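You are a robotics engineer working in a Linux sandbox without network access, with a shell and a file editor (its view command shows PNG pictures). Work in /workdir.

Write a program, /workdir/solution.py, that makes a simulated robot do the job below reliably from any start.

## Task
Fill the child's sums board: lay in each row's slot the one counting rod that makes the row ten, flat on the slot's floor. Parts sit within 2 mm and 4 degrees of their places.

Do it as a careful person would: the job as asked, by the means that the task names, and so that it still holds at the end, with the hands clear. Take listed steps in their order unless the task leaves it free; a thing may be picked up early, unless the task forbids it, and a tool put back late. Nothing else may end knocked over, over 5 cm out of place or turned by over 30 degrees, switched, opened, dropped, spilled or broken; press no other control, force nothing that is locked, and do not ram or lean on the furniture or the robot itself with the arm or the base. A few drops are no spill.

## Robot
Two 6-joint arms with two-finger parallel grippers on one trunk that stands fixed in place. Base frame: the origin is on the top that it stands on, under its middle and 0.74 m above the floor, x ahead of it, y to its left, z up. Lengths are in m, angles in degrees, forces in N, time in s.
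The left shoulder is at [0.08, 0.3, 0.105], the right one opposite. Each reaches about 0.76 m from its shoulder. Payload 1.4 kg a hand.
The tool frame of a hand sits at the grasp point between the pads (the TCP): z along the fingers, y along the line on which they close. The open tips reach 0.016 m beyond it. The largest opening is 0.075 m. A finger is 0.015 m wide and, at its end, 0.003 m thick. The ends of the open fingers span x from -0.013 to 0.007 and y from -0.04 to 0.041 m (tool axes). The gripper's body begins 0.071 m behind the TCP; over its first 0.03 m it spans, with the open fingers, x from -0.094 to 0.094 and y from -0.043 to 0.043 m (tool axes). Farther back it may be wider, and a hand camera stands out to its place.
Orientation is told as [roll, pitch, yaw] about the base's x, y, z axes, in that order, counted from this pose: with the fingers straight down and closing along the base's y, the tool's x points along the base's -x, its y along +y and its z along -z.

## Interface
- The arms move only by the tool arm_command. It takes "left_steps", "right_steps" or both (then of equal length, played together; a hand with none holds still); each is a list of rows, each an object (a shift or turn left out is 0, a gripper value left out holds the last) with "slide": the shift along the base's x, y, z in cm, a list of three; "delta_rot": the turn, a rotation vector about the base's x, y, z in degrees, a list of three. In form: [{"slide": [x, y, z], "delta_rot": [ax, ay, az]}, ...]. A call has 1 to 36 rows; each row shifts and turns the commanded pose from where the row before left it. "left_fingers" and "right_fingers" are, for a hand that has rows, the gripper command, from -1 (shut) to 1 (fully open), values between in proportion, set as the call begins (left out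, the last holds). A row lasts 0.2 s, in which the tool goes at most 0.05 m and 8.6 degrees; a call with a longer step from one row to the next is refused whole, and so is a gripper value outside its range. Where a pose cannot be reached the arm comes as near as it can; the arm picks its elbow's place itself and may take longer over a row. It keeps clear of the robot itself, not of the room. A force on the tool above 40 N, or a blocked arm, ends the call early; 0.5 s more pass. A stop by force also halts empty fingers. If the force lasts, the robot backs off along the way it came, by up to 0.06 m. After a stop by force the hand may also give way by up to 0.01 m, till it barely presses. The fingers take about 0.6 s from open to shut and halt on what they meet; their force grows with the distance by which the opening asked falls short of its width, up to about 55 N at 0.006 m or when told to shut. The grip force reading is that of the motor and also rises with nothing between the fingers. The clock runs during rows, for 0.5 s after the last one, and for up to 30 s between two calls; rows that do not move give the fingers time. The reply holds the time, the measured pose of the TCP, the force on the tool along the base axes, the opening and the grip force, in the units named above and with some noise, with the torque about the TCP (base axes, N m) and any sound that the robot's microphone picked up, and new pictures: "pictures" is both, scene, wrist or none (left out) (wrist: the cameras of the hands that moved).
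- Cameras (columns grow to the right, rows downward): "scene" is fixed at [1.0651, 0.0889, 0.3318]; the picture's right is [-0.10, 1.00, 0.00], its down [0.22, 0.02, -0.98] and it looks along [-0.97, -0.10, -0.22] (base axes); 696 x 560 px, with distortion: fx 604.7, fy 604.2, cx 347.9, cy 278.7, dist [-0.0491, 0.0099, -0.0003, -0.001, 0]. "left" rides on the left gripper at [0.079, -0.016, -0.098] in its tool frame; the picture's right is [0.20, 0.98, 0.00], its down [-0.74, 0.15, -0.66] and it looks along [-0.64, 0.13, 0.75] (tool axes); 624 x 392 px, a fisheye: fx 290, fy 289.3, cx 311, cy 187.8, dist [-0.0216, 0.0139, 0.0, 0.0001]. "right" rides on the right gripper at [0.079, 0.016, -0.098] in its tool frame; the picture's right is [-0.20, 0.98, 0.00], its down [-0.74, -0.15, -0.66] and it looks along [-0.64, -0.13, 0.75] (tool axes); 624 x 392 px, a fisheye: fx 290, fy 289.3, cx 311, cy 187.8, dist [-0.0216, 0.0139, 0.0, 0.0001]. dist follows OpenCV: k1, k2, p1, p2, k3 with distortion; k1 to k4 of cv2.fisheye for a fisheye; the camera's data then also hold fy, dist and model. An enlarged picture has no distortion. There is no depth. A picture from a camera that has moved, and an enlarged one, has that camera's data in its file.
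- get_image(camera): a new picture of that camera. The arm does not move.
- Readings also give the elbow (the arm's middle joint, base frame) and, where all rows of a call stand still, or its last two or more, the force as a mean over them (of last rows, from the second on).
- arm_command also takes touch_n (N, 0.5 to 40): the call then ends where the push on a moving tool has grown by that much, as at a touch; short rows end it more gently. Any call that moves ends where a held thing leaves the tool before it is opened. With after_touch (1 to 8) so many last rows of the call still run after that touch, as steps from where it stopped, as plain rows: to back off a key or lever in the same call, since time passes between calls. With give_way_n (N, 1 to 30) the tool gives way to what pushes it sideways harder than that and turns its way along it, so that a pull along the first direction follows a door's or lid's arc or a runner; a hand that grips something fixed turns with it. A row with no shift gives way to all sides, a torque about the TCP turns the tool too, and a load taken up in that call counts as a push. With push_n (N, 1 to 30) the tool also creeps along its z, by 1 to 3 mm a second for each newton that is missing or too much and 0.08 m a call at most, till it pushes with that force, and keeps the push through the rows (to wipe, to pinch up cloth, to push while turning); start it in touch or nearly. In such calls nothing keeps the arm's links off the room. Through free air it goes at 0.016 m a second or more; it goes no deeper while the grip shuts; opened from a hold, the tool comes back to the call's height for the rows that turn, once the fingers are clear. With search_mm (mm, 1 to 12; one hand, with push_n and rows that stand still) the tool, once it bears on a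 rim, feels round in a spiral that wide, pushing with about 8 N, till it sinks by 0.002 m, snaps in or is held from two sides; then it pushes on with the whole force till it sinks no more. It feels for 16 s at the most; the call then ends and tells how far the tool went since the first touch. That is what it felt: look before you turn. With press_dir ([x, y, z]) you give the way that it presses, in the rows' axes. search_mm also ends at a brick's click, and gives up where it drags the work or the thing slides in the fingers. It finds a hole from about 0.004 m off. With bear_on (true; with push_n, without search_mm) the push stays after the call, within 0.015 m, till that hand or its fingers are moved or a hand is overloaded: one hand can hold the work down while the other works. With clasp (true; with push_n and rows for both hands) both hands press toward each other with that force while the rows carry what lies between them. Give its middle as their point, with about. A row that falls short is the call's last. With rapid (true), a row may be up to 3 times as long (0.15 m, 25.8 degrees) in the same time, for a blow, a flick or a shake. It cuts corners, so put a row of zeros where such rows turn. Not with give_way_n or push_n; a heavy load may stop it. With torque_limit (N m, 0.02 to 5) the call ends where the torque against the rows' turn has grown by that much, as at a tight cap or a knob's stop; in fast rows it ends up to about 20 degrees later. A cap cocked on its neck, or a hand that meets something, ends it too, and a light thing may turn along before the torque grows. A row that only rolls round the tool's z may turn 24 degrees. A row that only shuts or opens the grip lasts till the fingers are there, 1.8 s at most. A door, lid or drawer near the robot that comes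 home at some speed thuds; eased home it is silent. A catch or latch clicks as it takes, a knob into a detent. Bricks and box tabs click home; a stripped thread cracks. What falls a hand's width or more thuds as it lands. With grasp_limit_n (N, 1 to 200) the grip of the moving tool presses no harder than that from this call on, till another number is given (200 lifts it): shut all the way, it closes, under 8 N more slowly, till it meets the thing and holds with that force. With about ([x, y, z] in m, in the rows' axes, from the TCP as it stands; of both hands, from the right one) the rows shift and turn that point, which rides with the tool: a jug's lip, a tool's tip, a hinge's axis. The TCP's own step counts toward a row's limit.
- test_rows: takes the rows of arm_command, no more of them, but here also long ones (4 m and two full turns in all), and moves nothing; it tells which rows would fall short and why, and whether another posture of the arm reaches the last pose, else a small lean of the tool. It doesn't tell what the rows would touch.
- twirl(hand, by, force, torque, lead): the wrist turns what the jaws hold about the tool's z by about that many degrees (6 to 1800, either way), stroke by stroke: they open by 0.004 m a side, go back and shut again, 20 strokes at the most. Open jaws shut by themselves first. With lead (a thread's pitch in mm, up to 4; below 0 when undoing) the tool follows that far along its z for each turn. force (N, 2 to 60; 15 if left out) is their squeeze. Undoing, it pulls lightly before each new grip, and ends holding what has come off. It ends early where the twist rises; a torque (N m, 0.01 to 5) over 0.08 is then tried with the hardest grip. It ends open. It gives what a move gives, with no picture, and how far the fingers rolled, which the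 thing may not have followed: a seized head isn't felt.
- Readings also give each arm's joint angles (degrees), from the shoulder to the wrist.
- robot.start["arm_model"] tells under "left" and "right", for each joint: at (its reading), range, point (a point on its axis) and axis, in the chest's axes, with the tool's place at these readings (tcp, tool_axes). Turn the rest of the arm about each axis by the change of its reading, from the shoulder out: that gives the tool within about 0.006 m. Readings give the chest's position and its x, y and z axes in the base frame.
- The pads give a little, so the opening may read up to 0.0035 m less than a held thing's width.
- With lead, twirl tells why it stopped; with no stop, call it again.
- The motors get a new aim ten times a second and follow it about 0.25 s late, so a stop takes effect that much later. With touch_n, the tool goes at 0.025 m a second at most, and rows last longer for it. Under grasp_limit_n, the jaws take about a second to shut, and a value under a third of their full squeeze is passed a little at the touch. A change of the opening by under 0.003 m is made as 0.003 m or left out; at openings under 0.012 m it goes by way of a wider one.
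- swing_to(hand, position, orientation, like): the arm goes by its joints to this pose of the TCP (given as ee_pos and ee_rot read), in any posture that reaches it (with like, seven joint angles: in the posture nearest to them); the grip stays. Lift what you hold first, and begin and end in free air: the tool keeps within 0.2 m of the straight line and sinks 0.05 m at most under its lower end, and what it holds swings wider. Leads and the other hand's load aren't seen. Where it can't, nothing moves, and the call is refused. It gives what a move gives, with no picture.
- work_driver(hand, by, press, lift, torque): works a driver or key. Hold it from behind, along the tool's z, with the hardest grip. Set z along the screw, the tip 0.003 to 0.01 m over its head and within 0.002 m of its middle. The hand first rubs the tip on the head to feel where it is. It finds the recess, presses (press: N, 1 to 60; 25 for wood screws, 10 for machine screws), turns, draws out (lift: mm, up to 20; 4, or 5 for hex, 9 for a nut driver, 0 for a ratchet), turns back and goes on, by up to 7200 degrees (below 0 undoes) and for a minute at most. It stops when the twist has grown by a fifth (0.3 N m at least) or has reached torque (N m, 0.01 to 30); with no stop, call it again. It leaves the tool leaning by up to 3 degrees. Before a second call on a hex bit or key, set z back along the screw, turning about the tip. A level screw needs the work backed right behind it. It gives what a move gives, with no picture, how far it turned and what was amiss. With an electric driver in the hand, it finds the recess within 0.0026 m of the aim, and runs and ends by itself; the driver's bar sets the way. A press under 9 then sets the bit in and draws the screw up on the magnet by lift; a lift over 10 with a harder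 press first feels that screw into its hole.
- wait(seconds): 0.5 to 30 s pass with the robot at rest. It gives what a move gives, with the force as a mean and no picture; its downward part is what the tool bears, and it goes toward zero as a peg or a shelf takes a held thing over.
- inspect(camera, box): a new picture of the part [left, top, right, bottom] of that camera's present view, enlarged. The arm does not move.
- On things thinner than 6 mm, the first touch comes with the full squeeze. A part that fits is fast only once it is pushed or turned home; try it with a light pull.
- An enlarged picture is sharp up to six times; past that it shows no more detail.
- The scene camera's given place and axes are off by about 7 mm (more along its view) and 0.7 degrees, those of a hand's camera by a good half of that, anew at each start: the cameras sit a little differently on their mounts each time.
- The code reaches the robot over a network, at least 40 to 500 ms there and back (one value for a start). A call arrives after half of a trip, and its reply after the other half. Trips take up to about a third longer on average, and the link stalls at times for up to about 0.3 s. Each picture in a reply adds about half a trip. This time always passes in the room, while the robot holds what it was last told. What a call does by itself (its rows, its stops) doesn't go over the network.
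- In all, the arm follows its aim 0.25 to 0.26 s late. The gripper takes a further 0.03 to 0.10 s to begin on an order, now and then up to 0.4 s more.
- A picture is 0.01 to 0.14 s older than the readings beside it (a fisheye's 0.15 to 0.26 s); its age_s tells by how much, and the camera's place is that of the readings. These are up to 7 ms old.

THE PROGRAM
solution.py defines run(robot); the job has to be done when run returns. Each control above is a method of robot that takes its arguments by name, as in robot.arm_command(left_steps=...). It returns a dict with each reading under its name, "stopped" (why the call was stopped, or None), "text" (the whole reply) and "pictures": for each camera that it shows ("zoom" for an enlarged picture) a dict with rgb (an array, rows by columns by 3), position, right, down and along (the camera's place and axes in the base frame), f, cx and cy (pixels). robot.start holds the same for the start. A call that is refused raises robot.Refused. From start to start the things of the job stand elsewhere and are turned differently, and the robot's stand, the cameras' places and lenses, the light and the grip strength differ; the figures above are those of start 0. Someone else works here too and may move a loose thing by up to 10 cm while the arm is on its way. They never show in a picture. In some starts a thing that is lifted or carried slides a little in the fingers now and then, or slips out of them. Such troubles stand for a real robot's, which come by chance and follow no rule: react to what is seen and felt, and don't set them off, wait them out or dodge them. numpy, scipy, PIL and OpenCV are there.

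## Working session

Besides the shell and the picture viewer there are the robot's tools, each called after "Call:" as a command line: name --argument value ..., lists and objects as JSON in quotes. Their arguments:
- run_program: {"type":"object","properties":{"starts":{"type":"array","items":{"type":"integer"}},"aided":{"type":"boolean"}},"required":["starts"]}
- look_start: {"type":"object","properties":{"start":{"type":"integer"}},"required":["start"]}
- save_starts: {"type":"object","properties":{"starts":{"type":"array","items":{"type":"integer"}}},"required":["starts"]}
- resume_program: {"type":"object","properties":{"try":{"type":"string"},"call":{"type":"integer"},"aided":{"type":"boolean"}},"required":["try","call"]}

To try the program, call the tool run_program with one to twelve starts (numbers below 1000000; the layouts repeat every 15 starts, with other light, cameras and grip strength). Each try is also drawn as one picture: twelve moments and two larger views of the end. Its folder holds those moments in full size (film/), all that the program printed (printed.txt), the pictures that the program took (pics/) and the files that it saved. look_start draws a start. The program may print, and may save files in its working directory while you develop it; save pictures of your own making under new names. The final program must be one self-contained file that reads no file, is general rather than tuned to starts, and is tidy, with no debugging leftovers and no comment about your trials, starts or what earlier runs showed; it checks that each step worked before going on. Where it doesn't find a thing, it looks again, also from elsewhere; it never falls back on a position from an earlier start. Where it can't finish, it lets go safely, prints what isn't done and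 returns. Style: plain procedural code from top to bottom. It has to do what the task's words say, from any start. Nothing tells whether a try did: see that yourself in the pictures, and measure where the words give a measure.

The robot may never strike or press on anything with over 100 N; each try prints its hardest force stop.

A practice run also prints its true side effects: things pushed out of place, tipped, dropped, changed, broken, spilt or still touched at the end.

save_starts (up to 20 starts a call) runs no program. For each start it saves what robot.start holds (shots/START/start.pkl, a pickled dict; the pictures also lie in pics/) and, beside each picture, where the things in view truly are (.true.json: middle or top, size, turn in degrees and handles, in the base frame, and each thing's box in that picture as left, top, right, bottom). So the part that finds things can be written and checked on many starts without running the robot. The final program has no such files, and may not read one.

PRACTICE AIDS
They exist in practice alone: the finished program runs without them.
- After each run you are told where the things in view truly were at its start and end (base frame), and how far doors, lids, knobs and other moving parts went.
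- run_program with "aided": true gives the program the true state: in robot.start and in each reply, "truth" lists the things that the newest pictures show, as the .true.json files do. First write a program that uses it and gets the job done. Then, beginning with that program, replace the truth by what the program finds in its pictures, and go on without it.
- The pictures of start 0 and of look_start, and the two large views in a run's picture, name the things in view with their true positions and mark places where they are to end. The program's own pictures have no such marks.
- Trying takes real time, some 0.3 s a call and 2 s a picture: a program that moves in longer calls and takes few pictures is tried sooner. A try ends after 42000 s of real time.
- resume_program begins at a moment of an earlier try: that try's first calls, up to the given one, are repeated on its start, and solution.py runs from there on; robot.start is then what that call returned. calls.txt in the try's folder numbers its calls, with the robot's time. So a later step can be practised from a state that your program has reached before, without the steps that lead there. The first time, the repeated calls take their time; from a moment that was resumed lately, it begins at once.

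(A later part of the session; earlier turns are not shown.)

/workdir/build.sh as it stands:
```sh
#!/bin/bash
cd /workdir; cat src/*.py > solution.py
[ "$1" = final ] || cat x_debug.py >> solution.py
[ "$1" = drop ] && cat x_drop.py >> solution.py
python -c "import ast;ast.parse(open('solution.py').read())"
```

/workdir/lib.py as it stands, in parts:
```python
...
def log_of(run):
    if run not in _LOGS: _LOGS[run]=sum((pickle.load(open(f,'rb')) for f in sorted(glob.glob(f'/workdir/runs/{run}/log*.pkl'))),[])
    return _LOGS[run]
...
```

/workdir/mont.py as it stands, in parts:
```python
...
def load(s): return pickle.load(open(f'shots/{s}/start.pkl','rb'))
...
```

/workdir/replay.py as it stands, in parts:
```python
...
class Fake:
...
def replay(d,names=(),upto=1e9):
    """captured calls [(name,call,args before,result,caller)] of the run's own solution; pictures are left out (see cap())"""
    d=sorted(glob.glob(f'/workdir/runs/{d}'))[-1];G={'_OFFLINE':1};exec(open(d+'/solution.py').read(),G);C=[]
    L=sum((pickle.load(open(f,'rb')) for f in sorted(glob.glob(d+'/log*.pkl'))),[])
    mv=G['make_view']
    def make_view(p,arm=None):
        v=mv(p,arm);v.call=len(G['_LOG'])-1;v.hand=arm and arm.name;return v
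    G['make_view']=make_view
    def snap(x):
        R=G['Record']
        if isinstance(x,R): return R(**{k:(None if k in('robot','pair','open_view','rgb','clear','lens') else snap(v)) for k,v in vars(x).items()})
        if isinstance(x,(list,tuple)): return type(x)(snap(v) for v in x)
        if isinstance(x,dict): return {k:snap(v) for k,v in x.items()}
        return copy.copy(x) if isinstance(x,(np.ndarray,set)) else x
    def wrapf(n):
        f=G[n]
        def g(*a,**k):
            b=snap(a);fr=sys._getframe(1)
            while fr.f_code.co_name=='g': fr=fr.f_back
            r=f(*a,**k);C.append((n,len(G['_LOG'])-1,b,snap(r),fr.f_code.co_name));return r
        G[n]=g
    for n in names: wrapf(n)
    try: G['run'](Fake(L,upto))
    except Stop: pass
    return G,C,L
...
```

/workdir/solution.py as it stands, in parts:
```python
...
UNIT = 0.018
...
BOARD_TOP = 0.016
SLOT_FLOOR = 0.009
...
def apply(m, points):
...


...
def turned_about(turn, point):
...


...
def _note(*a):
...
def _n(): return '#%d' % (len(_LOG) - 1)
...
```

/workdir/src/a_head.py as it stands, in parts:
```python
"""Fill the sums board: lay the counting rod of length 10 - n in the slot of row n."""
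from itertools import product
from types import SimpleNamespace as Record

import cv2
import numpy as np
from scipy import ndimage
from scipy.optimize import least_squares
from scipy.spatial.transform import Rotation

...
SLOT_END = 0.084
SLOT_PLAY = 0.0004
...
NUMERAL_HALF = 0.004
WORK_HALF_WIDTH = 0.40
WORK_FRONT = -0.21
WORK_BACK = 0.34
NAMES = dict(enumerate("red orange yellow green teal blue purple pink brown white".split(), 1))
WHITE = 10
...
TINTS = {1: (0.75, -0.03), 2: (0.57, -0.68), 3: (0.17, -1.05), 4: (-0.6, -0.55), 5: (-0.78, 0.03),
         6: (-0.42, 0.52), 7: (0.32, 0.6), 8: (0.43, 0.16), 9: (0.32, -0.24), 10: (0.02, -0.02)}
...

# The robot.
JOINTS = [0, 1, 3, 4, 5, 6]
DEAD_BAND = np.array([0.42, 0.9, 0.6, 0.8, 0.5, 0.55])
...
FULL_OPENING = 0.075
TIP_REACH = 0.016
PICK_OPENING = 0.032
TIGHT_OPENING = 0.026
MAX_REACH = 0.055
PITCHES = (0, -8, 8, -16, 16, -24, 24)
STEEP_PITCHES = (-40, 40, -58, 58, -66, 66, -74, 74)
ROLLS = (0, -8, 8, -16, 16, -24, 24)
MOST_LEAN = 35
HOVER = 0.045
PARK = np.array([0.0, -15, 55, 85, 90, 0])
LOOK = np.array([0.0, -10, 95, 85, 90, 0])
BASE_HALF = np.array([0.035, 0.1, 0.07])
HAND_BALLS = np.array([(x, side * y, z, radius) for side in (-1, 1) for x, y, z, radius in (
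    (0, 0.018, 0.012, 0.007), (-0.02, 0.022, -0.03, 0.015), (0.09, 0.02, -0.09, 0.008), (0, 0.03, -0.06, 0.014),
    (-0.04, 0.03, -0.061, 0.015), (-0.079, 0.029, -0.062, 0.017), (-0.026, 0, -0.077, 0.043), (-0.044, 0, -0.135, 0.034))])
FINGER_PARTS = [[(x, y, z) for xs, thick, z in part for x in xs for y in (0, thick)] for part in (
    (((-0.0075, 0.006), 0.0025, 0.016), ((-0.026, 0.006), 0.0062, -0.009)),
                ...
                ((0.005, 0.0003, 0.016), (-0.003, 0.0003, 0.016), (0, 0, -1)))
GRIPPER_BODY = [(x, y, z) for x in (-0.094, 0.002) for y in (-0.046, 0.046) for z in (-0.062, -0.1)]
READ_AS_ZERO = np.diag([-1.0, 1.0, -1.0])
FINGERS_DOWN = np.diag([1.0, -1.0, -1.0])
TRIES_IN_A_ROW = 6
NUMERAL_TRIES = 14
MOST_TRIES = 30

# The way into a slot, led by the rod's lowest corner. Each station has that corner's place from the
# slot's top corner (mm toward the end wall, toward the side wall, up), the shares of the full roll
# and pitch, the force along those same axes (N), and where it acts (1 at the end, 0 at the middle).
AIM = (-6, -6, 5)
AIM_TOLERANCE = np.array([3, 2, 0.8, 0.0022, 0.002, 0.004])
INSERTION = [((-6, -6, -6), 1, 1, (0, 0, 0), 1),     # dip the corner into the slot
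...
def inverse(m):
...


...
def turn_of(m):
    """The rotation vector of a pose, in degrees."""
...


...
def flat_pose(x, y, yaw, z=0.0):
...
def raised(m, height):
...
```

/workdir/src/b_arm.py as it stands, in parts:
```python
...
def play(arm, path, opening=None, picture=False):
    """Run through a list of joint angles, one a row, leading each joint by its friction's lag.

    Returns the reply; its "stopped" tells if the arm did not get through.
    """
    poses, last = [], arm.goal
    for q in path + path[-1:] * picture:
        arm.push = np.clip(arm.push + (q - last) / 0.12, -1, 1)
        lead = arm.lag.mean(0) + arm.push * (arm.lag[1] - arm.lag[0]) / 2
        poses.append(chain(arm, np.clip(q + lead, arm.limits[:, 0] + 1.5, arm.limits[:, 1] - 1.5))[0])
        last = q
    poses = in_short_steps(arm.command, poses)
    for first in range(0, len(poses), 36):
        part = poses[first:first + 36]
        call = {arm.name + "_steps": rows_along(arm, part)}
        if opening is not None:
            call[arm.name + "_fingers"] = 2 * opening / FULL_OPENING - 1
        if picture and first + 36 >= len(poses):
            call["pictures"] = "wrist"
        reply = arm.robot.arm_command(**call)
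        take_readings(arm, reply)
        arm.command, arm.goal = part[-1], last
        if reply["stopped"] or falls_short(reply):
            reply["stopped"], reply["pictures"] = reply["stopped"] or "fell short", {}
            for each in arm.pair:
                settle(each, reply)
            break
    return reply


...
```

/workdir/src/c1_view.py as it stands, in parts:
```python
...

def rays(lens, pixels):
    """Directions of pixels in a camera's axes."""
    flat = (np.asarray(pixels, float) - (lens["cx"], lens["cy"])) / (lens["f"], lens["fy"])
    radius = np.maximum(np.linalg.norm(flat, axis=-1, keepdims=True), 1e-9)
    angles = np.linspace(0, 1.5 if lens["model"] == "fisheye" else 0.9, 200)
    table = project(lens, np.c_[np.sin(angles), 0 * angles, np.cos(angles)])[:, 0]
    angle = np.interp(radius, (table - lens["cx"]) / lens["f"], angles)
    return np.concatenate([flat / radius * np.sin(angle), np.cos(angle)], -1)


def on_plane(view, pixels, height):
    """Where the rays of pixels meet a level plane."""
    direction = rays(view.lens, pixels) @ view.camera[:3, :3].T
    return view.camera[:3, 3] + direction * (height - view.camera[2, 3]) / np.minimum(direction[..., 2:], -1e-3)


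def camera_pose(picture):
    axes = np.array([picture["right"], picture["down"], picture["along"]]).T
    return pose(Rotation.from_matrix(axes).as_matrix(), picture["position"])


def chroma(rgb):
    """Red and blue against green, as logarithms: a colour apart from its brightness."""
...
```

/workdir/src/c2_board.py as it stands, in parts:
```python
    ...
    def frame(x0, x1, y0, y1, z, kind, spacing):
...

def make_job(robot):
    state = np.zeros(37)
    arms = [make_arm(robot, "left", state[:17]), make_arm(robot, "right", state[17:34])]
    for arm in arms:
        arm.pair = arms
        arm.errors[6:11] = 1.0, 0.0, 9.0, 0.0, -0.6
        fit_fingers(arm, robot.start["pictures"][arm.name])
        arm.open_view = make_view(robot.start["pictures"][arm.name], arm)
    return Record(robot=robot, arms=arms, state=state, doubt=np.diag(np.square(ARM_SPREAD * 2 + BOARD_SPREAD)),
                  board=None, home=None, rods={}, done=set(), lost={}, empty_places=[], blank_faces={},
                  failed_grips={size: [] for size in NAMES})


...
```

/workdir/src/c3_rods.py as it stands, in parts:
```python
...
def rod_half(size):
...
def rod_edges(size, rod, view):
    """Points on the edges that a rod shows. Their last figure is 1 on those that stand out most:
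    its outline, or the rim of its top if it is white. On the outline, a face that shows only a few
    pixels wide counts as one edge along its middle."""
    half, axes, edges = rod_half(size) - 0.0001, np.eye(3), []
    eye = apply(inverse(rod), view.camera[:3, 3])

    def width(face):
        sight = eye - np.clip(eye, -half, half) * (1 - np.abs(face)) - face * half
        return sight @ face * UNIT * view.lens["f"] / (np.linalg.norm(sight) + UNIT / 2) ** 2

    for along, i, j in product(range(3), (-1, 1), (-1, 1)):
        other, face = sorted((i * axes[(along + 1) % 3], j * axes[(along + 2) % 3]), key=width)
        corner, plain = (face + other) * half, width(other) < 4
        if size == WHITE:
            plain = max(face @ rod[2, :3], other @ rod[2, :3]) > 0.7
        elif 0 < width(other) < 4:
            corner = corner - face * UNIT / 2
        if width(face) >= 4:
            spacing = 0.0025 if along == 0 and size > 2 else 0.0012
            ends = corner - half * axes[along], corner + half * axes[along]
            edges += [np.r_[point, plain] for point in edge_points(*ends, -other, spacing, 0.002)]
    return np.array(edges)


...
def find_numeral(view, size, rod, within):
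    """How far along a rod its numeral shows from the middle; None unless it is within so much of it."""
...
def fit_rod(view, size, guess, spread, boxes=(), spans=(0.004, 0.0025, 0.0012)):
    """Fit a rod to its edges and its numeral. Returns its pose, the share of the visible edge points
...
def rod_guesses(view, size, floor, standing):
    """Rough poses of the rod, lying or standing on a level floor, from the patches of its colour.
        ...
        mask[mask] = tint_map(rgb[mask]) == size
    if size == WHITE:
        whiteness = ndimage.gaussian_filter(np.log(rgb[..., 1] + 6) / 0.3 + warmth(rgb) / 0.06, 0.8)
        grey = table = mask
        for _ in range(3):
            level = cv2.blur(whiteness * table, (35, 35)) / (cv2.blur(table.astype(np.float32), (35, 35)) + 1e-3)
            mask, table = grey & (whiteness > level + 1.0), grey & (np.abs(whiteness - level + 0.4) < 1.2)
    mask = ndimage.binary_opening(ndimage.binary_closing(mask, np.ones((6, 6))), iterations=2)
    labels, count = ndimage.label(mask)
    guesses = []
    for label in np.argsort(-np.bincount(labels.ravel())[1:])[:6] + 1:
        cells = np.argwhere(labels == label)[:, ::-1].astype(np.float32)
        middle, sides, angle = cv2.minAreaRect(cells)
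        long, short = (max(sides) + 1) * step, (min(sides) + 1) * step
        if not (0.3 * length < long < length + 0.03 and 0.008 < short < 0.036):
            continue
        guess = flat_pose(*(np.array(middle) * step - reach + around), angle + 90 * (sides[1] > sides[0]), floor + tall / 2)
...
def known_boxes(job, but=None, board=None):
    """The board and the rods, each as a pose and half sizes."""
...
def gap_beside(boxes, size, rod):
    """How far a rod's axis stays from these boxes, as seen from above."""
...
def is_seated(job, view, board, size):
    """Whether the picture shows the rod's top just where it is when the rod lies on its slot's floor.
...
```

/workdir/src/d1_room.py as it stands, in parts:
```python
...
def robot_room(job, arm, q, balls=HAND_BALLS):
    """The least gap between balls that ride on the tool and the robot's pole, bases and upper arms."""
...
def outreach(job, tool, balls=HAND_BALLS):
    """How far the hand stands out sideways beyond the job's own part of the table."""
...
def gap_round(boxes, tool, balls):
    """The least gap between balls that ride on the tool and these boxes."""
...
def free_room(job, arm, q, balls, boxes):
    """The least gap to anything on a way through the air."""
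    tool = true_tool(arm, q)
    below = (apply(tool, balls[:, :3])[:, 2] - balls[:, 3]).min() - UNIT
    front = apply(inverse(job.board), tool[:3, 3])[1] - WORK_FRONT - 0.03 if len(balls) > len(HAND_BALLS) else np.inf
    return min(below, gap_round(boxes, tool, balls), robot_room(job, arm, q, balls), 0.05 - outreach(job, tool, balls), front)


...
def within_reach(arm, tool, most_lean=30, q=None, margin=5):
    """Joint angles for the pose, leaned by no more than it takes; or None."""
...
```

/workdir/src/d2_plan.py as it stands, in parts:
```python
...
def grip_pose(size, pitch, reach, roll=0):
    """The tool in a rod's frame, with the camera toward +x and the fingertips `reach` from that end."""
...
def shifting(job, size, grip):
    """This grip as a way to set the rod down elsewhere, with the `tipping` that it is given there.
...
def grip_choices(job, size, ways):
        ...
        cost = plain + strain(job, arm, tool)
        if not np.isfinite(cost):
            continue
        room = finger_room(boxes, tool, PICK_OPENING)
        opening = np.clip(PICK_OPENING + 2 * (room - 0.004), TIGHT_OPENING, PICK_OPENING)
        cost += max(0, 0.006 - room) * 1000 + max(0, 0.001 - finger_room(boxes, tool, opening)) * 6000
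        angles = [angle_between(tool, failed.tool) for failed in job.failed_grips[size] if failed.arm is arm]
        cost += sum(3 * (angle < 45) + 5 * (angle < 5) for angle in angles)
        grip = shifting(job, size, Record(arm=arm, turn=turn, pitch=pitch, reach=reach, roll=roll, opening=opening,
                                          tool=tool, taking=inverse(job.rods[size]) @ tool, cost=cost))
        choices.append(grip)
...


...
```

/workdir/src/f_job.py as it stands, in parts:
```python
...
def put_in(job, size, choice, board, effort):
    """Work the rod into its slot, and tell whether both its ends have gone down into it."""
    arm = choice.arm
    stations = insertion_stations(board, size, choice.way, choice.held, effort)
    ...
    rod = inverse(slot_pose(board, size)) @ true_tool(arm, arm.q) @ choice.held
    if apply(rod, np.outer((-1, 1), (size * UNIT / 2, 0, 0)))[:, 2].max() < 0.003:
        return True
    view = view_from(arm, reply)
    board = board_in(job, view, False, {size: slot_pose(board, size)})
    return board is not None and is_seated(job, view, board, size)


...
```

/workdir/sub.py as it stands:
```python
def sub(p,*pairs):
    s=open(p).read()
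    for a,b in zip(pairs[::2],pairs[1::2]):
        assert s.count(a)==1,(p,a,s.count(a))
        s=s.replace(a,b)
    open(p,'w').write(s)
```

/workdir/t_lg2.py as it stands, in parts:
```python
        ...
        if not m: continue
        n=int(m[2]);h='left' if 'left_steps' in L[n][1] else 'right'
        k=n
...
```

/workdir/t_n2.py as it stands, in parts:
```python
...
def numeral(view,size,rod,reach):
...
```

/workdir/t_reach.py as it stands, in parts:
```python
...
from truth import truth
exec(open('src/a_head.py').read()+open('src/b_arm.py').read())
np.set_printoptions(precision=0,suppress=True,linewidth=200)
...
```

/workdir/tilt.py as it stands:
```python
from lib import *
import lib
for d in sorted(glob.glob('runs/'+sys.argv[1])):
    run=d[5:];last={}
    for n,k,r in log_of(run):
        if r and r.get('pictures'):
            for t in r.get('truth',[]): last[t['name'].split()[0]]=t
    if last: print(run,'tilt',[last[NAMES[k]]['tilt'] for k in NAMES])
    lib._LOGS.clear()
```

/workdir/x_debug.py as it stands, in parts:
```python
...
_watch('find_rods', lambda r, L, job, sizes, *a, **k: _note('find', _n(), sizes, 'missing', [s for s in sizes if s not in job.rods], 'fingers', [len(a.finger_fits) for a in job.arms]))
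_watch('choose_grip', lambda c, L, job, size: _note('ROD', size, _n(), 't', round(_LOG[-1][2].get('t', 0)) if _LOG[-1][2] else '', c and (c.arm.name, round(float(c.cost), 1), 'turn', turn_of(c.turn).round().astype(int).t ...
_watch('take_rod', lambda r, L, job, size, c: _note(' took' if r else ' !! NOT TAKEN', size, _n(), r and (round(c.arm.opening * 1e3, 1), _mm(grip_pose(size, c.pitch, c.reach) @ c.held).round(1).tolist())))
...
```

```bash
cd /workdir && python - <<'E'
from sub import sub
sub('src/f_job.py','''    """Work the rod into its slot, and tell whether both its ends have gone down into it."""
''','''    """Work the rod into its slot, and tell whether it may be let go: the arm's readings or the picture
    show it down in the slot, or it lies no higher than the rim and can only be judged from above."""
''','''    if apply(rod, np.outer((-1, 1), (size * UNIT / 2, 0, 0)))[:, 2].max() < 0.003:
        return True
''','''    height = apply(rod, np.outer((-1, 1), (size * UNIT / 2, 0, 0)))[:, 2].max()
    if height < 0.003:
        return True
''','''    return board is not None and is_seated(job, view, board, size)
''','''    return height < BOARD_TOP - SLOT_FLOOR if board is None else is_seated(job, view, board, size)
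''')
sub('src/c3_rods.py','''    return np.array(edges)
''','''    return np.reshape(edges, (-1, 10))
''')
sub('src/b_arm.py','''        reply = arm.robot.arm_command(**call)
''','''        try:
            reply = arm.robot.arm_command(**call)
        except arm.robot.Refused:
            reply = {**arm.robot.wait(seconds=0.5), "stopped": "refused"}
''')
E
./build.sh final; awk 'length>120{print FILENAME":"FNR": "length}' src/*.py | wc -l;  awk 'length>120{print FILENAME":"FNR": "$0}' src/*.py
cat > t_names.py <<'E'
import ast,re,collections
src=open('solution.py').read();t=ast.parse(src)
loads=collections.Counter(n.id for n in ast.walk(t) if isinstance(n,ast.Name) and isinstance(n.ctx,ast.Load))
for n in t.body:
    names=[n.name] if isinstance(n,ast.FunctionDef) else [x.id for x in n.targets] if isinstance(n,ast.Assign) else [(a.asname or a.name) for a in n.names] if isinstance(n,(ast.Import,ast.ImportFrom)) else []
    for x in names:
        if not loads[x]: print('unused',x)
    if isinstance(n,ast.FunctionDef):
        L={m.id for m in ast.walk(n) if isinstance(m,ast.Name) and isinstance(m.ctx,ast.Load)}
        S={m.id for m in ast.walk(n) if isinstance(m,ast.Name) and isinstance(m.ctx,ast.Store)}|{a.arg for a in ast.walk(n) if isinstance(a,ast.arg)}
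        if S-L-{'_'}: print(n.name,'unused local',S-L-{'_'})
at=collections.Counter(n.attr for n in ast.walk(t) if isinstance(n,ast.Attribute) and isinstance(n.ctx,ast.Load))
for n in ast.walk(t):
    if isinstance(n,ast.Call) and getattr(n.func,'id','')=='Record':
        for k in n.keywords:
            if k.arg and not at[k.arg]: print('unused field',k.arg)
E
python t_names.py
```

```text
14
src/a_head.py:54:     (-0.04, 0.03, -0.061, 0.015), (-0.079, 0.029, -0.062, 0.017), (-0.026, 0, -0.077, 0.043), (-0.044, 0, -0.135, 0.034))])
src/c2_board.py:14:         edges += frame(SLOT_END - size * UNIT - SLOT_PLAY, SLOT_END + SLOT_PLAY, y - half, y + half, BOARD_TOP, size, 0.004)
src/c3_rods.py:77:     tint, offset = np.array(TINTS[size]), find_numeral(view, size, guess, 0.01 if spread[3] < 0.01 else 0.005 + size * UNIT / 4)
src/c3_rods.py:153:         guess = flat_pose(*(np.array(middle) * step - reach + around), angle + 90 * (sides[1] > sides[0]), floor + tall / 2)
src/c3_rods.py:267:         places = [(guess, apply(inverse(job.board), guess[:3, 3])) for guess in rod_guesses(view, size, floor, standing)]
src/c3_rods.py:268:         return [guess for guess, (x, y, _) in places if abs(x) < WORK_HALF_WIDTH + 0.08 and WORK_FRONT < y < WORK_BACK + 0.03
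src/c3_rods.py:277:         fits += [fit_rod(view, size, guess, [15, 1, 1, 0.004, 0.02, 0.02], boxes) for guess in upright if abs(guess[2, 0]) > 0.9]
src/d1_room.py:43:     return min(below, gap_round(boxes, tool, balls), robot_room(job, arm, q, balls), 0.05 - outreach(job, tool, balls), front)
src/d2_plan.py:63:     return any(gap_beside([(rod, rod_half(other))], size, slot) < 0.016 for other, rod in job.rods.items() if other != size)
src/d2_plan.py:72:         seen, side = min((sum(side * face @ grip.turn[:3, 1] > 0.5 for face in job.blank_faces[size]), side) for side in (-1, 1))
src/d2_plan.py:85:     grips += [(pitch, 0.012 if pitch < 0 else length - 0.012, roll) for pitch in STEEP_PITCHES for roll in ROLLS if size > 1]
src/d2_plan.py:147:     choice.hover, down = within_reach(arm, raised(choice.tool, HOVER)), within_reach(arm, raised(choice.tool, -0.003), 0)
src/f_job.py:51:         fit = fit_rod(view, size, before, [0.3, 0.5, 1, 0.002, 0.002, 0.001], known_boxes(job, size), (0.003, 0.002, 0.0012))
src/f_job.py:208:         job.blank_faces[size] = apply(inverse(job.rods[size]) @ rod @ inverse(choice.turn), [*job.blank_faces[size], (0, 0, 1)])
unused least_squares
unused on_plane
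rod_guesses unused local {'count'}
unused run
unused field roll
```

```bash
cd /workdir && python - <<'E'
from sub import sub
sub('src/a_head.py','from scipy.optimize import least_squares\n','',
'''HAND_BALLS = np.array([(x, side * y, z, radius) for side in (-1, 1) for x, y, z, radius in (
    (0, 0.018, 0.012, 0.007), (-0.02, 0.022, -0.03, 0.015), (0.09, 0.02, -0.09, 0.008), (0, 0.03, -0.06, 0.014),
    (-0.04, 0.03, -0.061, 0.015), (-0.079, 0.029, -0.062, 0.017), (-0.026, 0, -0.077, 0.043), (-0.044, 0, -0.135, 0.034))])
''','''READ_AS_ZERO = np.diag([-1.0, 1.0, -1.0])
FINGERS_DOWN = np.diag([1.0, -1.0, -1.0])

# The hand's shape in the tool's frame: balls for keeping clear, corners of the parts that its camera
# sees, and the fingers' edges, each with the direction to its inner side.
HAND_BALLS = np.array([(x, side * y, z, radius) for side in (-1, 1) for x, y, z, radius in (
    (0, 0.018, 0.012, 0.007), (-0.02, 0.022, -0.03, 0.015), (0.09, 0.02, -0.09, 0.008),
    (0, 0.03, -0.06, 0.014), (-0.04, 0.03, -0.061, 0.015), (-0.079, 0.029, -0.062, 0.017),
    (-0.026, 0, -0.077, 0.043), (-0.044, 0, -0.135, 0.034))])
''',
'''GRIPPER_BODY = [(x, y, z) for x in (-0.094, 0.002) for y in (-0.046, 0.046) for z in (-0.062, -0.1)]
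READ_AS_ZERO = np.diag([-1.0, 1.0, -1.0])
FINGERS_DOWN = np.diag([1.0, -1.0, -1.0])
''','''GRIPPER_BODY = [(x, y, z) for x in (-0.094, 0.002) for y in (-0.046, 0.046) for z in (-0.062, -0.1)]

# Taking a rod: the grips to choose from, and how often to try.
PICK_OPENING = 0.032
TIGHT_OPENING = 0.026
MAX_REACH = 0.055
PITCHES = (0, -8, 8, -16, 16, -24, 24)
STEEP_PITCHES = (-40, 40, -58, 58, -66, 66, -74, 74)
ROLLS = (0, -8, 8, -16, 16, -24, 24)
MOST_LEAN = 35
HOVER = 0.045
''',
'''TIP_REACH = 0.016
PICK_OPENING = 0.032
TIGHT_OPENING = 0.026
MAX_REACH = 0.055
PITCHES = (0, -8, 8, -16, 16, -24, 24)
STEEP_PITCHES = (-40, 40, -58, 58, -66, 66, -74, 74)
ROLLS = (0, -8, 8, -16, 16, -24, 24)
MOST_LEAN = 35
HOVER = 0.045
PARK''','''TIP_REACH = 0.016
PARK''',
'''# The robot.
''','''# The arms, in degrees and metres; their stiffness is in N m a degree.
''',
'''WORK_HALF_WIDTH = 0.40
WORK_FRONT = -0.21
WORK_BACK = 0.34
NAMES''','''
# The job's own part of the table, in the board's frame.
WORK_HALF_WIDTH = 0.40
WORK_FRONT = -0.21
WORK_BACK = 0.34

# The rods by size, and their colours as chroma() gives them; then those of wood and of the squares.
NAMES''',
'''"""Fill the sums board: lay the counting rod of length 10 - n in the slot of row n."""
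''','''"""Fill the sums board: lay the counting rod of length 10 - n in the slot of row n.

The hand cameras find the board and the rods, and each picture of the board also calibrates the arm.
A rod is dipped corner first into its slot, slid to the walls, rolled flat and checked in a picture.
"""
''')
s=open('src/c1_view.py').read();a=s.index('def on_plane');b=s.index('def camera_pose');open('src/c1_view.py','w').write(s[:a]+s[b:])
sub('src/c2_board.py','''        edges += frame(SLOT_END - size * UNIT - SLOT_PLAY, SLOT_END + SLOT_PLAY, y - half, y + half, BOARD_TOP, size, 0.004)
''','''        begin = SLOT_END - size * UNIT - SLOT_PLAY
        edges += frame(begin, SLOT_END + SLOT_PLAY, y - half, y + half, BOARD_TOP, size, 0.004)
''')
sub('src/c3_rods.py','''    tint, offset = np.array(TINTS[size]), find_numeral(view, size, guess, 0.01 if spread[3] < 0.01 else 0.005 + size * UNIT / 4)
''','''    tint = np.array(TINTS[size])
    offset = find_numeral(view, size, guess, 0.01 if spread[3] < 0.01 else 0.005 + size * UNIT / 4)
''','labels, count = ','labels, _ = ',
'''        guess = flat_pose(*(np.array(middle) * step - reach + around), angle + 90 * (sides[1] > sides[0]), floor + tall / 2)
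''','''        place = np.array(middle) * step - reach + around
        guess = flat_pose(*place, angle + 90 * (sides[1] > sides[0]), floor + tall / 2)
''',
'''        places = [(guess, apply(inverse(job.board), guess[:3, 3])) for guess in rod_guesses(view, size, floor, standing)]
        return [guess for guess, (x, y, _) in places if abs(x) < WORK_HALF_WIDTH + 0.08 and WORK_FRONT < y < WORK_BACK + 0.03
''','''        guesses = rod_guesses(view, size, floor, standing)
        places = [apply(inverse(job.board), guess[:3, 3]) for guess in guesses]
        return [guess for guess, (x, y, _) in zip(guesses, places)
                if abs(x) < WORK_HALF_WIDTH + 0.08 and WORK_FRONT < y < WORK_BACK + 0.03
''',
'''        fits += [fit_rod(view, size, guess, [15, 1, 1, 0.004, 0.02, 0.02], boxes) for guess in upright if abs(guess[2, 0]) > 0.9]
''','''        fits += [fit_rod(view, size, guess, [15, 1, 1, 0.004, 0.02, 0.02], boxes)
                 for guess in upright if abs(guess[2, 0]) > 0.9]
''')
sub('src/d1_room.py','''    front = apply(inverse(job.board), tool[:3, 3])[1] - WORK_FRONT - 0.03 if len(balls) > len(HAND_BALLS) else np.inf
    return min(below, gap_round(boxes, tool, balls), robot_room(job, arm, q, balls), 0.05 - outreach(job, tool, balls), front)
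''','''    beside = 0.05 - outreach(job, tool, balls)
    front = apply(inverse(job.board), tool[:3, 3])[1] - WORK_FRONT - 0.03 if len(balls) > len(HAND_BALLS) else np.inf
    return min(below, beside, front, gap_round(boxes, tool, balls), robot_room(job, arm, q, balls))
''')
sub('src/d2_plan.py','''    return any(gap_beside([(rod, rod_half(other))], size, slot) < 0.016 for other, rod in job.rods.items() if other != size)
''','''    return any(gap_beside([(rod, rod_half(other))], size, slot) < 0.016
               for other, rod in job.rods.items() if other != size)
''',
'''        seen, side = min((sum(side * face @ grip.turn[:3, 1] > 0.5 for face in job.blank_faces[size]), side) for side in (-1, 1))
''','''        seen, side = min((sum(side * face @ grip.turn[:3, 1] > 0.5 for face in job.blank_faces[size]), side)
                         for side in (-1, 1))
''',
'''    grips += [(pitch, 0.012 if pitch < 0 else length - 0.012, roll) for pitch in STEEP_PITCHES for roll in ROLLS if size > 1]
''','''    grips += [(pitch, 0.012 if pitch < 0 else length - 0.012, roll)
              for pitch, roll in product(STEEP_PITCHES, ROLLS) if size > 1]
''',
'''        grip = shifting(job, size, Record(arm=arm, turn=turn, pitch=pitch, reach=reach, roll=roll, opening=opening,
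''','''        grip = shifting(job, size, Record(arm=arm, turn=turn, pitch=pitch, reach=reach, opening=opening,
''',
'''    choice.hover, down = within_reach(arm, raised(choice.tool, HOVER)), within_reach(arm, raised(choice.tool, -0.003), 0)
''','''    choice.hover = within_reach(arm, raised(choice.tool, HOVER))
    down = within_reach(arm, raised(choice.tool, -0.003), 0)
''')
sub('src/f_job.py','''        fit = fit_rod(view, size, before, [0.3, 0.5, 1, 0.002, 0.002, 0.001], known_boxes(job, size), (0.003, 0.002, 0.0012))
''','''        spread, spans = [0.3, 0.5, 1, 0.002, 0.002, 0.001], (0.003, 0.002, 0.0012)
        fit = fit_rod(view, size, before, spread, known_boxes(job, size), spans)
''',
'''        job.blank_faces[size] = apply(inverse(job.rods[size]) @ rod @ inverse(choice.turn), [*job.blank_faces[size], (0, 0, 1)])
''','''        turned = inverse(job.rods[size]) @ rod @ inverse(choice.turn)
        job.blank_faces[size] = apply(turned, [*job.blank_faces[size], (0, 0, 1)])
''')
sub('src/c2_board.py','''def make_job(robot):
''','''def make_job(robot):
    """All that is known: the arms' errors and the board's place with their covariance, the poses of
    the loose rods, the rods that are done, and for a fallen rod the faces that showed no numeral."""
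''')
sub('x_debug.py',"'roll', c.roll,","'roll', round(float(turn_of(inverse(c.turn) @ c.taking @ inverse(grip_pose(size, c.pitch, c.reach)))[0])),")
E
./build.sh final; awk 'length>120' solution.py | wc -l; python t_names.py; tail -c 200 solution.py | xxd | tail -2
./build.sh
cat > t_same.py <<'E'
"""does the present build make the same calls as a logged run?"""
import sys,pickle,glob,numpy as np
import replay as R
for run in sys.argv[1:]:
    L=sum((pickle.load(open(f,'rb')) for f in sorted(glob.glob(f'runs/{run}/log*.pkl'))),[])
    G={'_OFFLINE':1};exec(''.join(open(f).read() for f in sorted(glob.glob('src/*.py'))),G)
    class F(R.Fake):
        worst=0
        def __getattr__(s,n):
            f=R.Fake.__getattr__(s,n)
            def g(**k):
                r=f(**k);o=s.L[s.i][1]
                for h in('left_steps','right_steps'):
                    if h in k:
                        if len(k[h])!=len(o.get(h,[])): print('rows differ',s.i);raise R.Stop
                        F.worst=max(F.worst,max(abs(np.subtract(a['slide'],b['slide'])).max() for a,b in zip(k[h],o[h])))
                return r
            return g
    f=F(L,1e9)
    try: G['run'](f)
    except R.Stop: pass
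    print(run,'calls',f.i,'of',len(L)-1,'worst',F.worst)
E
(OMP_NUM_THREADS=1 python t_same.py 021_start58 &  OMP_NUM_THREADS=1 python t_same.py 021_start59; wait)
```

```text
0
unused rays
unused run
All ten rods were seen lying in their slots.
021_start58 calls 181 of 181 worst 0
All ten rods were seen lying in their slots.
021_start59 calls 183 of 183 worst 0bash: xxd: command not found
```

```bash
cd /workdir && python - <<'E'
s=open('src/c1_view.py').read();a=s.index('def rays');b=s.index('def camera_pose');open('src/c1_view.py','w').write(s[:a]+s[b:])
E
cat x_drop.py
cat > x_stand.py <<'E'


# ---- development only: stand short rods on their ends first, to practise laying them down again
_STAND = {2, 3, 4}
_shifting, _work_on, _choices = shifting, work_on, grip_choices
_NOW = [None]
def shifting(job, size, grip):
    g = _shifting(job, size, grip)
    if _NOW[0] == size:
        g.tipping = turned_about((0, -88, 0), rod_half(size) * (-1, 0, -1))
        g.cost = grip.cost + (0 if grip.pitch == -24 and grip.reach < 0.02 else 500)
    return g
def grip_choices(job, size, ways):
    return [c for c in _choices(job, size, []) if c.cost < 400] if _NOW[0] == size else _choices(job, size, ways)
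def work_on(job, size):
    if size in _STAND and size in job.rods:
        _STAND.discard(size); _NOW[0] = size
        _work_on(job, size); _NOW[0] = None
        job.blank_faces[size] = []
        _note('  !! INJECTED stand', size, _n())
        return True
    return _work_on(job, size)
E
sed -i 's|^python -c|[ "$1" = stand ] \&\& cat x_stand.py >> solution.py\npython -c|' build.sh; ./build.sh stand
cat > t_st.py <<'E'
from lib import *
for p in (-24,24):
  for t in (-88,88):
    T=turned_about((0,t,0),rod_half(2)*(np.sign(t),0,-1))@grip_pose(2,p,.012);print(p,t,'lean',np.degrees(np.arccos(-T[2,2])),T[:3,3])
E
python t_st.py
```

```text
# ---- development: drop each rod once on its way, to practise the recovery
_dropped = set()
_play = play
def play(arm, path, opening=None, picture=False):
    fr, L = _sys._getframe(1), None
    while fr:
        if fr.f_code.co_name == 'carry': L = fr.f_locals
        fr = fr.f_back
    if L is None or L['size'] in _dropped or len(path) < 4 or not holds_rod(arm):
        return _play(arm, path, opening, picture)
    _dropped.add(L['size']); _rng = np.random.default_rng([L['size'], int(L['job'].robot.start['pictures']['left']['rgb'].sum())])
    if _rng.uniform() > 0.45: return _play(arm, path, opening, picture)
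    k = int(np.clip(len(path) * _rng.uniform(0.3, 0.9), 1, len(path) - 2))
    _play(arm, path[:k])
    t = true_tool(arm, arm.goal) @ pose((_rng.uniform(-1, 1) * 12, _rng.uniform(-1, 1) * min(25, 60 / L['size']), 0))
    q = within_reach(arm, t, 0, arm.q)
    d = 0
    if q is not None and robot_room(L['job'], arm, q) > 0.02:
        d = q - arm.goal
        _play(arm, swing_path(arm, arm.goal, q))
    _play(arm, [p + d for p in path[k:k + 2]], 0.024)
    r = _play(arm, [arm.goal] * 3, 0)
    _note('  !! INJECTED DROP', L['size'], _n())
    r['stopped'] = 'injected'
    settle(arm, r)
    return r
-24 -88 lean 64.0 [-0.04  0.    0.02]
-24 88 lean 112.0 [ 0.04  0.   -0.  ]
24 -88 lean 112.0 [-0.04  0.    0.01]
24 88 lean 64.0 [0.04 0.   0.01]
```

Call:
run_program --starts '[63,64,65]' --aided true

```text
start 63: the program ran to its end; ended at 813 s after 265 calls; force stops 1, the hardest at 43 N; side effects: none; picture: runs/022_start63/film.png
truly, at the start (base frame, m): sums board middle [0.312, 0.198, 0.008], turned 56.0 degrees; red counting rod middle [0.215, 0.04, 0.009], turned 77.0 degrees; orange counting rod middle [0.474, 0.337, 0.009], turned 60.0 degrees; yellow counting rod middle [0.347, 0.446, 0.009], turned 32.0 degrees; green counting rod middle [0.278, -0.049, 0.009], turned 53.0 degrees; teal counting rod middle [0.044, 0.156, 0.009], turned 13.0 degrees; blue counting rod middle [0.45, 0.381, 0.009], turned 46.0 degrees; purple counting rod middle [0.114, 0.063, 0.009], turned 44.0 degrees; pink counting rod middle [0.581, 0.277, 0.009], turned 72.0 degrees; brown counting rod middle [0.453, 0.455, 0.009], turned 46.0 degrees; white counting rod middle [0.125, -0.044, 0.009], turned 30.0 degrees
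truly, at the end (base frame, m): sums board middle [0.302, 0.193, 0.008], turned 55.0 degrees; red counting rod middle [0.233, 0.331, 0.018], turned -125.0 degrees; orange counting rod middle [0.253, 0.307, 0.018], turned -124.0 degrees; yellow counting rod middle [0.272, 0.283, 0.018], turned 56.0 degrees; green counting rod middle [0.292, 0.258, 0.018], turned -125.0 degrees; teal counting rod middle [0.312, 0.234, 0.018], turned 56.0 degrees; blue counting rod middle [0.331, 0.209, 0.018], turned 56.0 degrees; purple counting rod middle [0.351, 0.186, 0.018], turned 55.0 degrees; pink counting rod middle [0.371, 0.161, 0.018], turned 56.0 degrees; brown counting rod middle [0.39, 0.136, 0.018], turned 56.0 degrees; white counting rod middle [0.41, 0.112, 0.018], turned 55.0 degrees
All ten rods were seen lying in their slots.
33 events

start 64: the program ran to its end; ended at 759 s after 254 calls; force stops 1, the hardest at 43 N; side effects: none; picture: runs/022_start64/film.png
truly, at the start (base frame, m): sums board middle [0.322, 0.301, 0.008], turned 75.0 degrees; red counting rod middle [0.344, 0.141, 0.009], turned 81.0 degrees; orange counting rod middle [0.423, 0.535, 0.009], turned 69.0 degrees; yellow counting rod middle [0.186, 0.525, 0.009], turned 63.0 degrees; green counting rod middle [0.353, 0.039, 0.009], turned 69.0 degrees; teal counting rod middle [0.085, 0.114, 0.009], turned 80.0 degrees; blue counting rod middle [0.372, 0.506, 0.009], turned 69.0 degrees; purple counting rod middle [0.207, 0.086, 0.009], turned 71.0 degrees; pink counting rod middle [0.524, 0.485, 0.009], turned 77.0 degrees; brown counting rod middle [0.319, 0.579, 0.009], turned 66.0 degrees; white counting rod middle [0.27, 0.003, 0.009], turned 63.0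 degrees; clamp leaflet middle [0.153, 0.534, -0.247], turned 75.0 degrees
truly, at the end (base frame, m): sums board middle [0.316, 0.303, 0.008], turned 75.0 degrees; red counting rod middle [0.206, 0.41, 0.018], turned 74.0 degrees; orange counting rod middle [0.232, 0.394, 0.018], turned 75.0 degrees; yellow counting rod middle [0.259, 0.377, 0.018], turned 74.0 degrees; green counting rod middle [0.285, 0.361, 0.018], turned -105.0 degrees; teal counting rod middle [0.312, 0.345, 0.018], turned 75.0 degrees; blue counting rod middle [0.339, 0.327, 0.018], turned 74.0 degrees; purple counting rod middle [0.365, 0.311, 0.018], turned 74.0 degrees; pink counting rod middle [0.392, 0.294, 0.018], turned 75.0 degrees; brown counting rod middle [0.419, 0.277, 0.018], turned 75.0 degrees; white counting rod middle [0.445, 0.261, 0.018], turned 75.0 degrees
All ten rods were seen lying in their slots.
30 events

start 65: the program ran to its end; ended at 895 s after 284 calls; force stops 2, the hardest at 48 N; side effects: none; picture: runs/022_start65/film.png
truly, at the start (base frame, m): sums board middle [0.265, 0.077, 0.008], turned 89.0 degrees; red counting rod middle [0.156, -0.081, 0.009], turned 50.0 degrees; orange counting rod middle [0.371, 0.27, 0.009], turned 57.0 degrees; yellow counting rod middle [0.185, 0.334, 0.009], turned 90.0 degrees; green counting rod middle [0.407, -0.129, 0.009], turned 96.0 degrees; teal counting rod middle [0.093, -0.105, 0.009], turned 61.0 degrees; blue counting rod middle [0.303, 0.339, 0.009], turned 81.0 degrees; purple counting rod middle [0.206, -0.16, 0.009], turned 84.0 degrees; pink counting rod middle [0.423, 0.287, 0.009], turned 89.0 degrees; brown counting rod middle [0.25, 0.366, 0.009], turned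 91.0 degrees; white counting rod middle [0.293, -0.221, 0.009], turned 83.0 degrees
truly, at the end (base frame, m): sums board middle [0.265, 0.084, 0.008], turned 90.0 degrees; red counting rod middle [0.13, 0.159, 0.018], turned 90.0 degrees; orange counting rod middle [0.16, 0.15, 0.018], turned -90.0 degrees; yellow counting rod middle [0.19, 0.142, 0.018], turned 89.0 degrees; green counting rod middle [0.22, 0.132, 0.018], turned -90.0 degrees; teal counting rod middle [0.25, 0.123, 0.018], turned 90.0 degrees; blue counting rod middle [0.28, 0.115, 0.018], turned 90.0 degrees; purple counting rod middle [0.31, 0.105, 0.018], turned 90.0 degrees; pink counting rod middle [0.34, 0.096, 0.018], turned 90.0 degrees; brown counting rod middle [0.37, 0.087, 0.018], turned 90.0 degrees; white counting rod middle [0.4, 0.078, 0.018], turned 90.0 degrees
All ten rods were seen lying in their slots.
48 events
```

```bash
cd /workdir; OMP_NUM_THREADS=1 python ev.py '022*' | cut -c1-330; python tilt.py '022*'; grep -n "force" runs/022*/notes.txt | cut -c1-250
```

```text
===== 022_start63
board #8 6 [301.1, 197.2, 56.3]; find #11 [1, 2, 3, 4, 5, 6, 7, 8, 9, 10] missing [] fingers [5, 4]; 
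9#29 l c0.2 p0 r0 x55 g g NOT SEATED 9 #43 lay_rod; 
6#73 l c0 p0 r0 x54 g OK ? ? ? 
4#107 r c4.8 p-24 r0 x12 SHIFT tip [0, -88] [-240, -54] 0; set_down 4 #118 True; DROP[-238,-54,36 y-90 t90] 
4#119 r c27.5 p58 r0 x60 SHIFT tip [0, 31] [-240, -90] 0; sd 
3#147 l c4.1 p-24 r0 x12 SHIFT tip [0, -88] [245, 205] 0; sd DROP[256,208,27 y112 t90] 
3#160 l c27 p-58 r0 x12 SHIFT tip [0, -31] [-248, -70] 0; sd 
2#174 l c2.9 p-24 r0 x18 SHIFT tip [0, -88] [180, 76] 0; #183 arm_command stopped in row 7 (left hand): the force on the tool passed its limit at 4; REFUSED swing_to it found no way there; nothing moved; #188 arm_command stopped in row 4 (left hand): the arm was blocked; the commanded pose is ; sd DROP[193,97,18 y-83 t90] 
3#208 l c7 p0 r0 x27 SHIFT tip [-58, 0] [240, 218] 1; sd 
3#221 l c7 p0 r0 x27 SHIFT tip [-58, 0] [240, 218] 2; others moved #222 
3#223 l c7 p0 r0 x27 SHIFT tip [-58, 0] [240, 218] 2; sd 
2#248 l c7 p0 r0 x18 SHIFT tip [-58, 0] [228, 140] 0; follow #249 2 moved take_rod 
2#250 l c10.3 p0 r0 x18 g OK END #265 t 812.9 cpu 83;
===== 022_start64
board #8 6 [327.3, 301.6, 75.3]; find #10 [1, 2, 3, 4, 5, 6, 7, 8, 9, 10] missing [] fingers [5, 4]; 
9#27 l c0.1 p0 r0 x55 g g g NOT SEATED 9 #42 lay_rod; 
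8#45 l c2.5 p-16 r0 x55 g NOT SEATED 8 #55 put_in; put_in failed #55; g g OK 
4#110 l c4.8 p-24 r0 x12 SHIFT tip [0, -88] [-256, 50] 0; set_down 4 #121 True; DROP[-256,49,36 y-179 t90] 
4#122 l c27.6 p58 r0 x60 SHIFT tip [0, 31] [-200, -10] 0; sd 
3#149 l c9.2 p-24 r-8 x12 SHIFT tip [0, -88] [-265, 50] 0; slid #154 [0, 0.8, 0, -0.6, 0, 2.8]; sd DROP[-319,40,9 y-12 t90] 
2#161 l c2.9 p-24 r0 x18 SHIFT tip [0, -88] [180, 76] 0; #170 arm_command stopped in row 7 (left hand): the force on the tool passed its limit at 4; #174 arm_command stopped in row 5 (left hand): the arm was blocked (forearm on something o; follow #177 2 UNSEEN set_down; set_down 2 #177 False; DROP[184,86,9 y6 t90] 
2#177 NO GRIP find #178 [2] missing [] fingers [5, 4]; 
2#180 l c7 p0 r0 x18 SHIFT tip [-58, 0] [202, 132] 0; sd 
3#220 l c8.7 p0 r0 x12 SHIFT tip [-58, 0] [-210, 2] 0; follow #231 3 UNSEEN set_down; set_down 3 #231 False; 
3#231 NO GRIP find #233 [3] missing [] fingers [5, 5]; 
3#235 l c7 p0 r0 x27 SHIFT tip [-58, 0] [202, 132] 1; follow #236 3 moved take_rod 
3#237 l c1.8 p8 r0 x27 g g OK END #254 t 759 cpu 80.4;
===== 022_start65
board #8 6 [260.7, 80.1, 90.1]; find #10 [1, 2, 3, 4, 5, 6, 7, 8, 9, 10] missing [] fingers [5, 4]; 
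9#30 l c1 p8 r0 x55 g slid #37 [0, -4.3, 0, 0.1, 0, -0.7]; g OK 
4#101 l c4.8 p-24 r0 x12 SHIFT tip [0, -88] [256, -100] 0; set_down 4 #114 True; DROP[252,-102,36 y-179 t90] 
4#115 l c27.5 p58 r0 x60 SHIFT tip [0, 31] [310, -100] 0; SLIP#122 
3#128 l c8 p-24 r-8 x12 SHIFT tip [0, -88] [245, -75] 0; sd DROP 
2#142 l c2.9 p-24 r0 x18 SHIFT tip [0, -88] [199, -81] 0; #152 arm_command stopped in row 10 (left hand): the force on the tool passed its limit at ; #155 arm_command stopped in row 6 (left hand): the force on the tool passed its limit at 4; #159 arm_command None ['each, approached as far as the arm can: row 2 (row 2: joint 5 at
2#162 NO GRIP find #164 [2] missing [] fingers [5, 4]; 
2#166 l c7 p0 r0 x18 SHIFT tip [-58, 0] [-258, -70] 0; follow #178 2 UNSEEN set_down; set_down 2 #178 False; 
2#178 NO GRIP find #181 [2] missing [] fingers [5, 5]; 
2#183 r c7 p0 r0 x18 SHIFT tip [-58, 0] [-188, 12] 1; follow #184 2 moved take_rod 
4#213 l c7 p0 r0 x36 SHIFT tip [-58, 0] [-258, -70] 0; sd 
4#227 r c7 p0 r0 x36 SHIFT tip [58, 0] [-270, -58] 1; sd 
4#238 r c7 p0 r0 x36 SHIFT tip [58, 0] [-270, -58] 2; sd 
3#264 l c7 p0 r0 x27 SHIFT tip [-58, 0] [258, -100] 0; follow #265 3 moved take_rod 
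3#266 l c10.3 p0 r0 x27 g OK END #284 t 895 cpu 108.8;
022_start63 tilt [0, 0, 0, 0, 0, 0, 0, 0, 0, 0]
022_start64 tilt [0, 0, 0, 0, 0, 0, 0, 0, 0, 0]
022_start65 tilt [0, 0, 0, 0, 0, 0, 0, 0, 0, 0]
runs/022_start63/notes.txt:70:  !! #183 arm_command stopped in row 7 (left hand): the force on the tool passed its limit at 43 N (the readings are from after the stop); the commanded pose is now the measured one []
runs/022_start64/notes.txt:71:  !! #170 arm_command stopped in row 7 (left hand): the force on the tool passed its limit at 43 N (the readings are from after the stop); the commanded pose is now the measured one []
runs/022_start65/notes.txt:57:  !! #152 arm_command stopped in row 10 (left hand): the force on the tool passed its limit at 40 N (the readings are from after the stop); the commanded pose is now the measured one []
runs/022_start65/notes.txt:58:  !! #155 arm_command stopped in row 6 (left hand): the force on the tool passed its limit at 48 N (the readings are from after the stop); the commanded pose is now the measured one []
```

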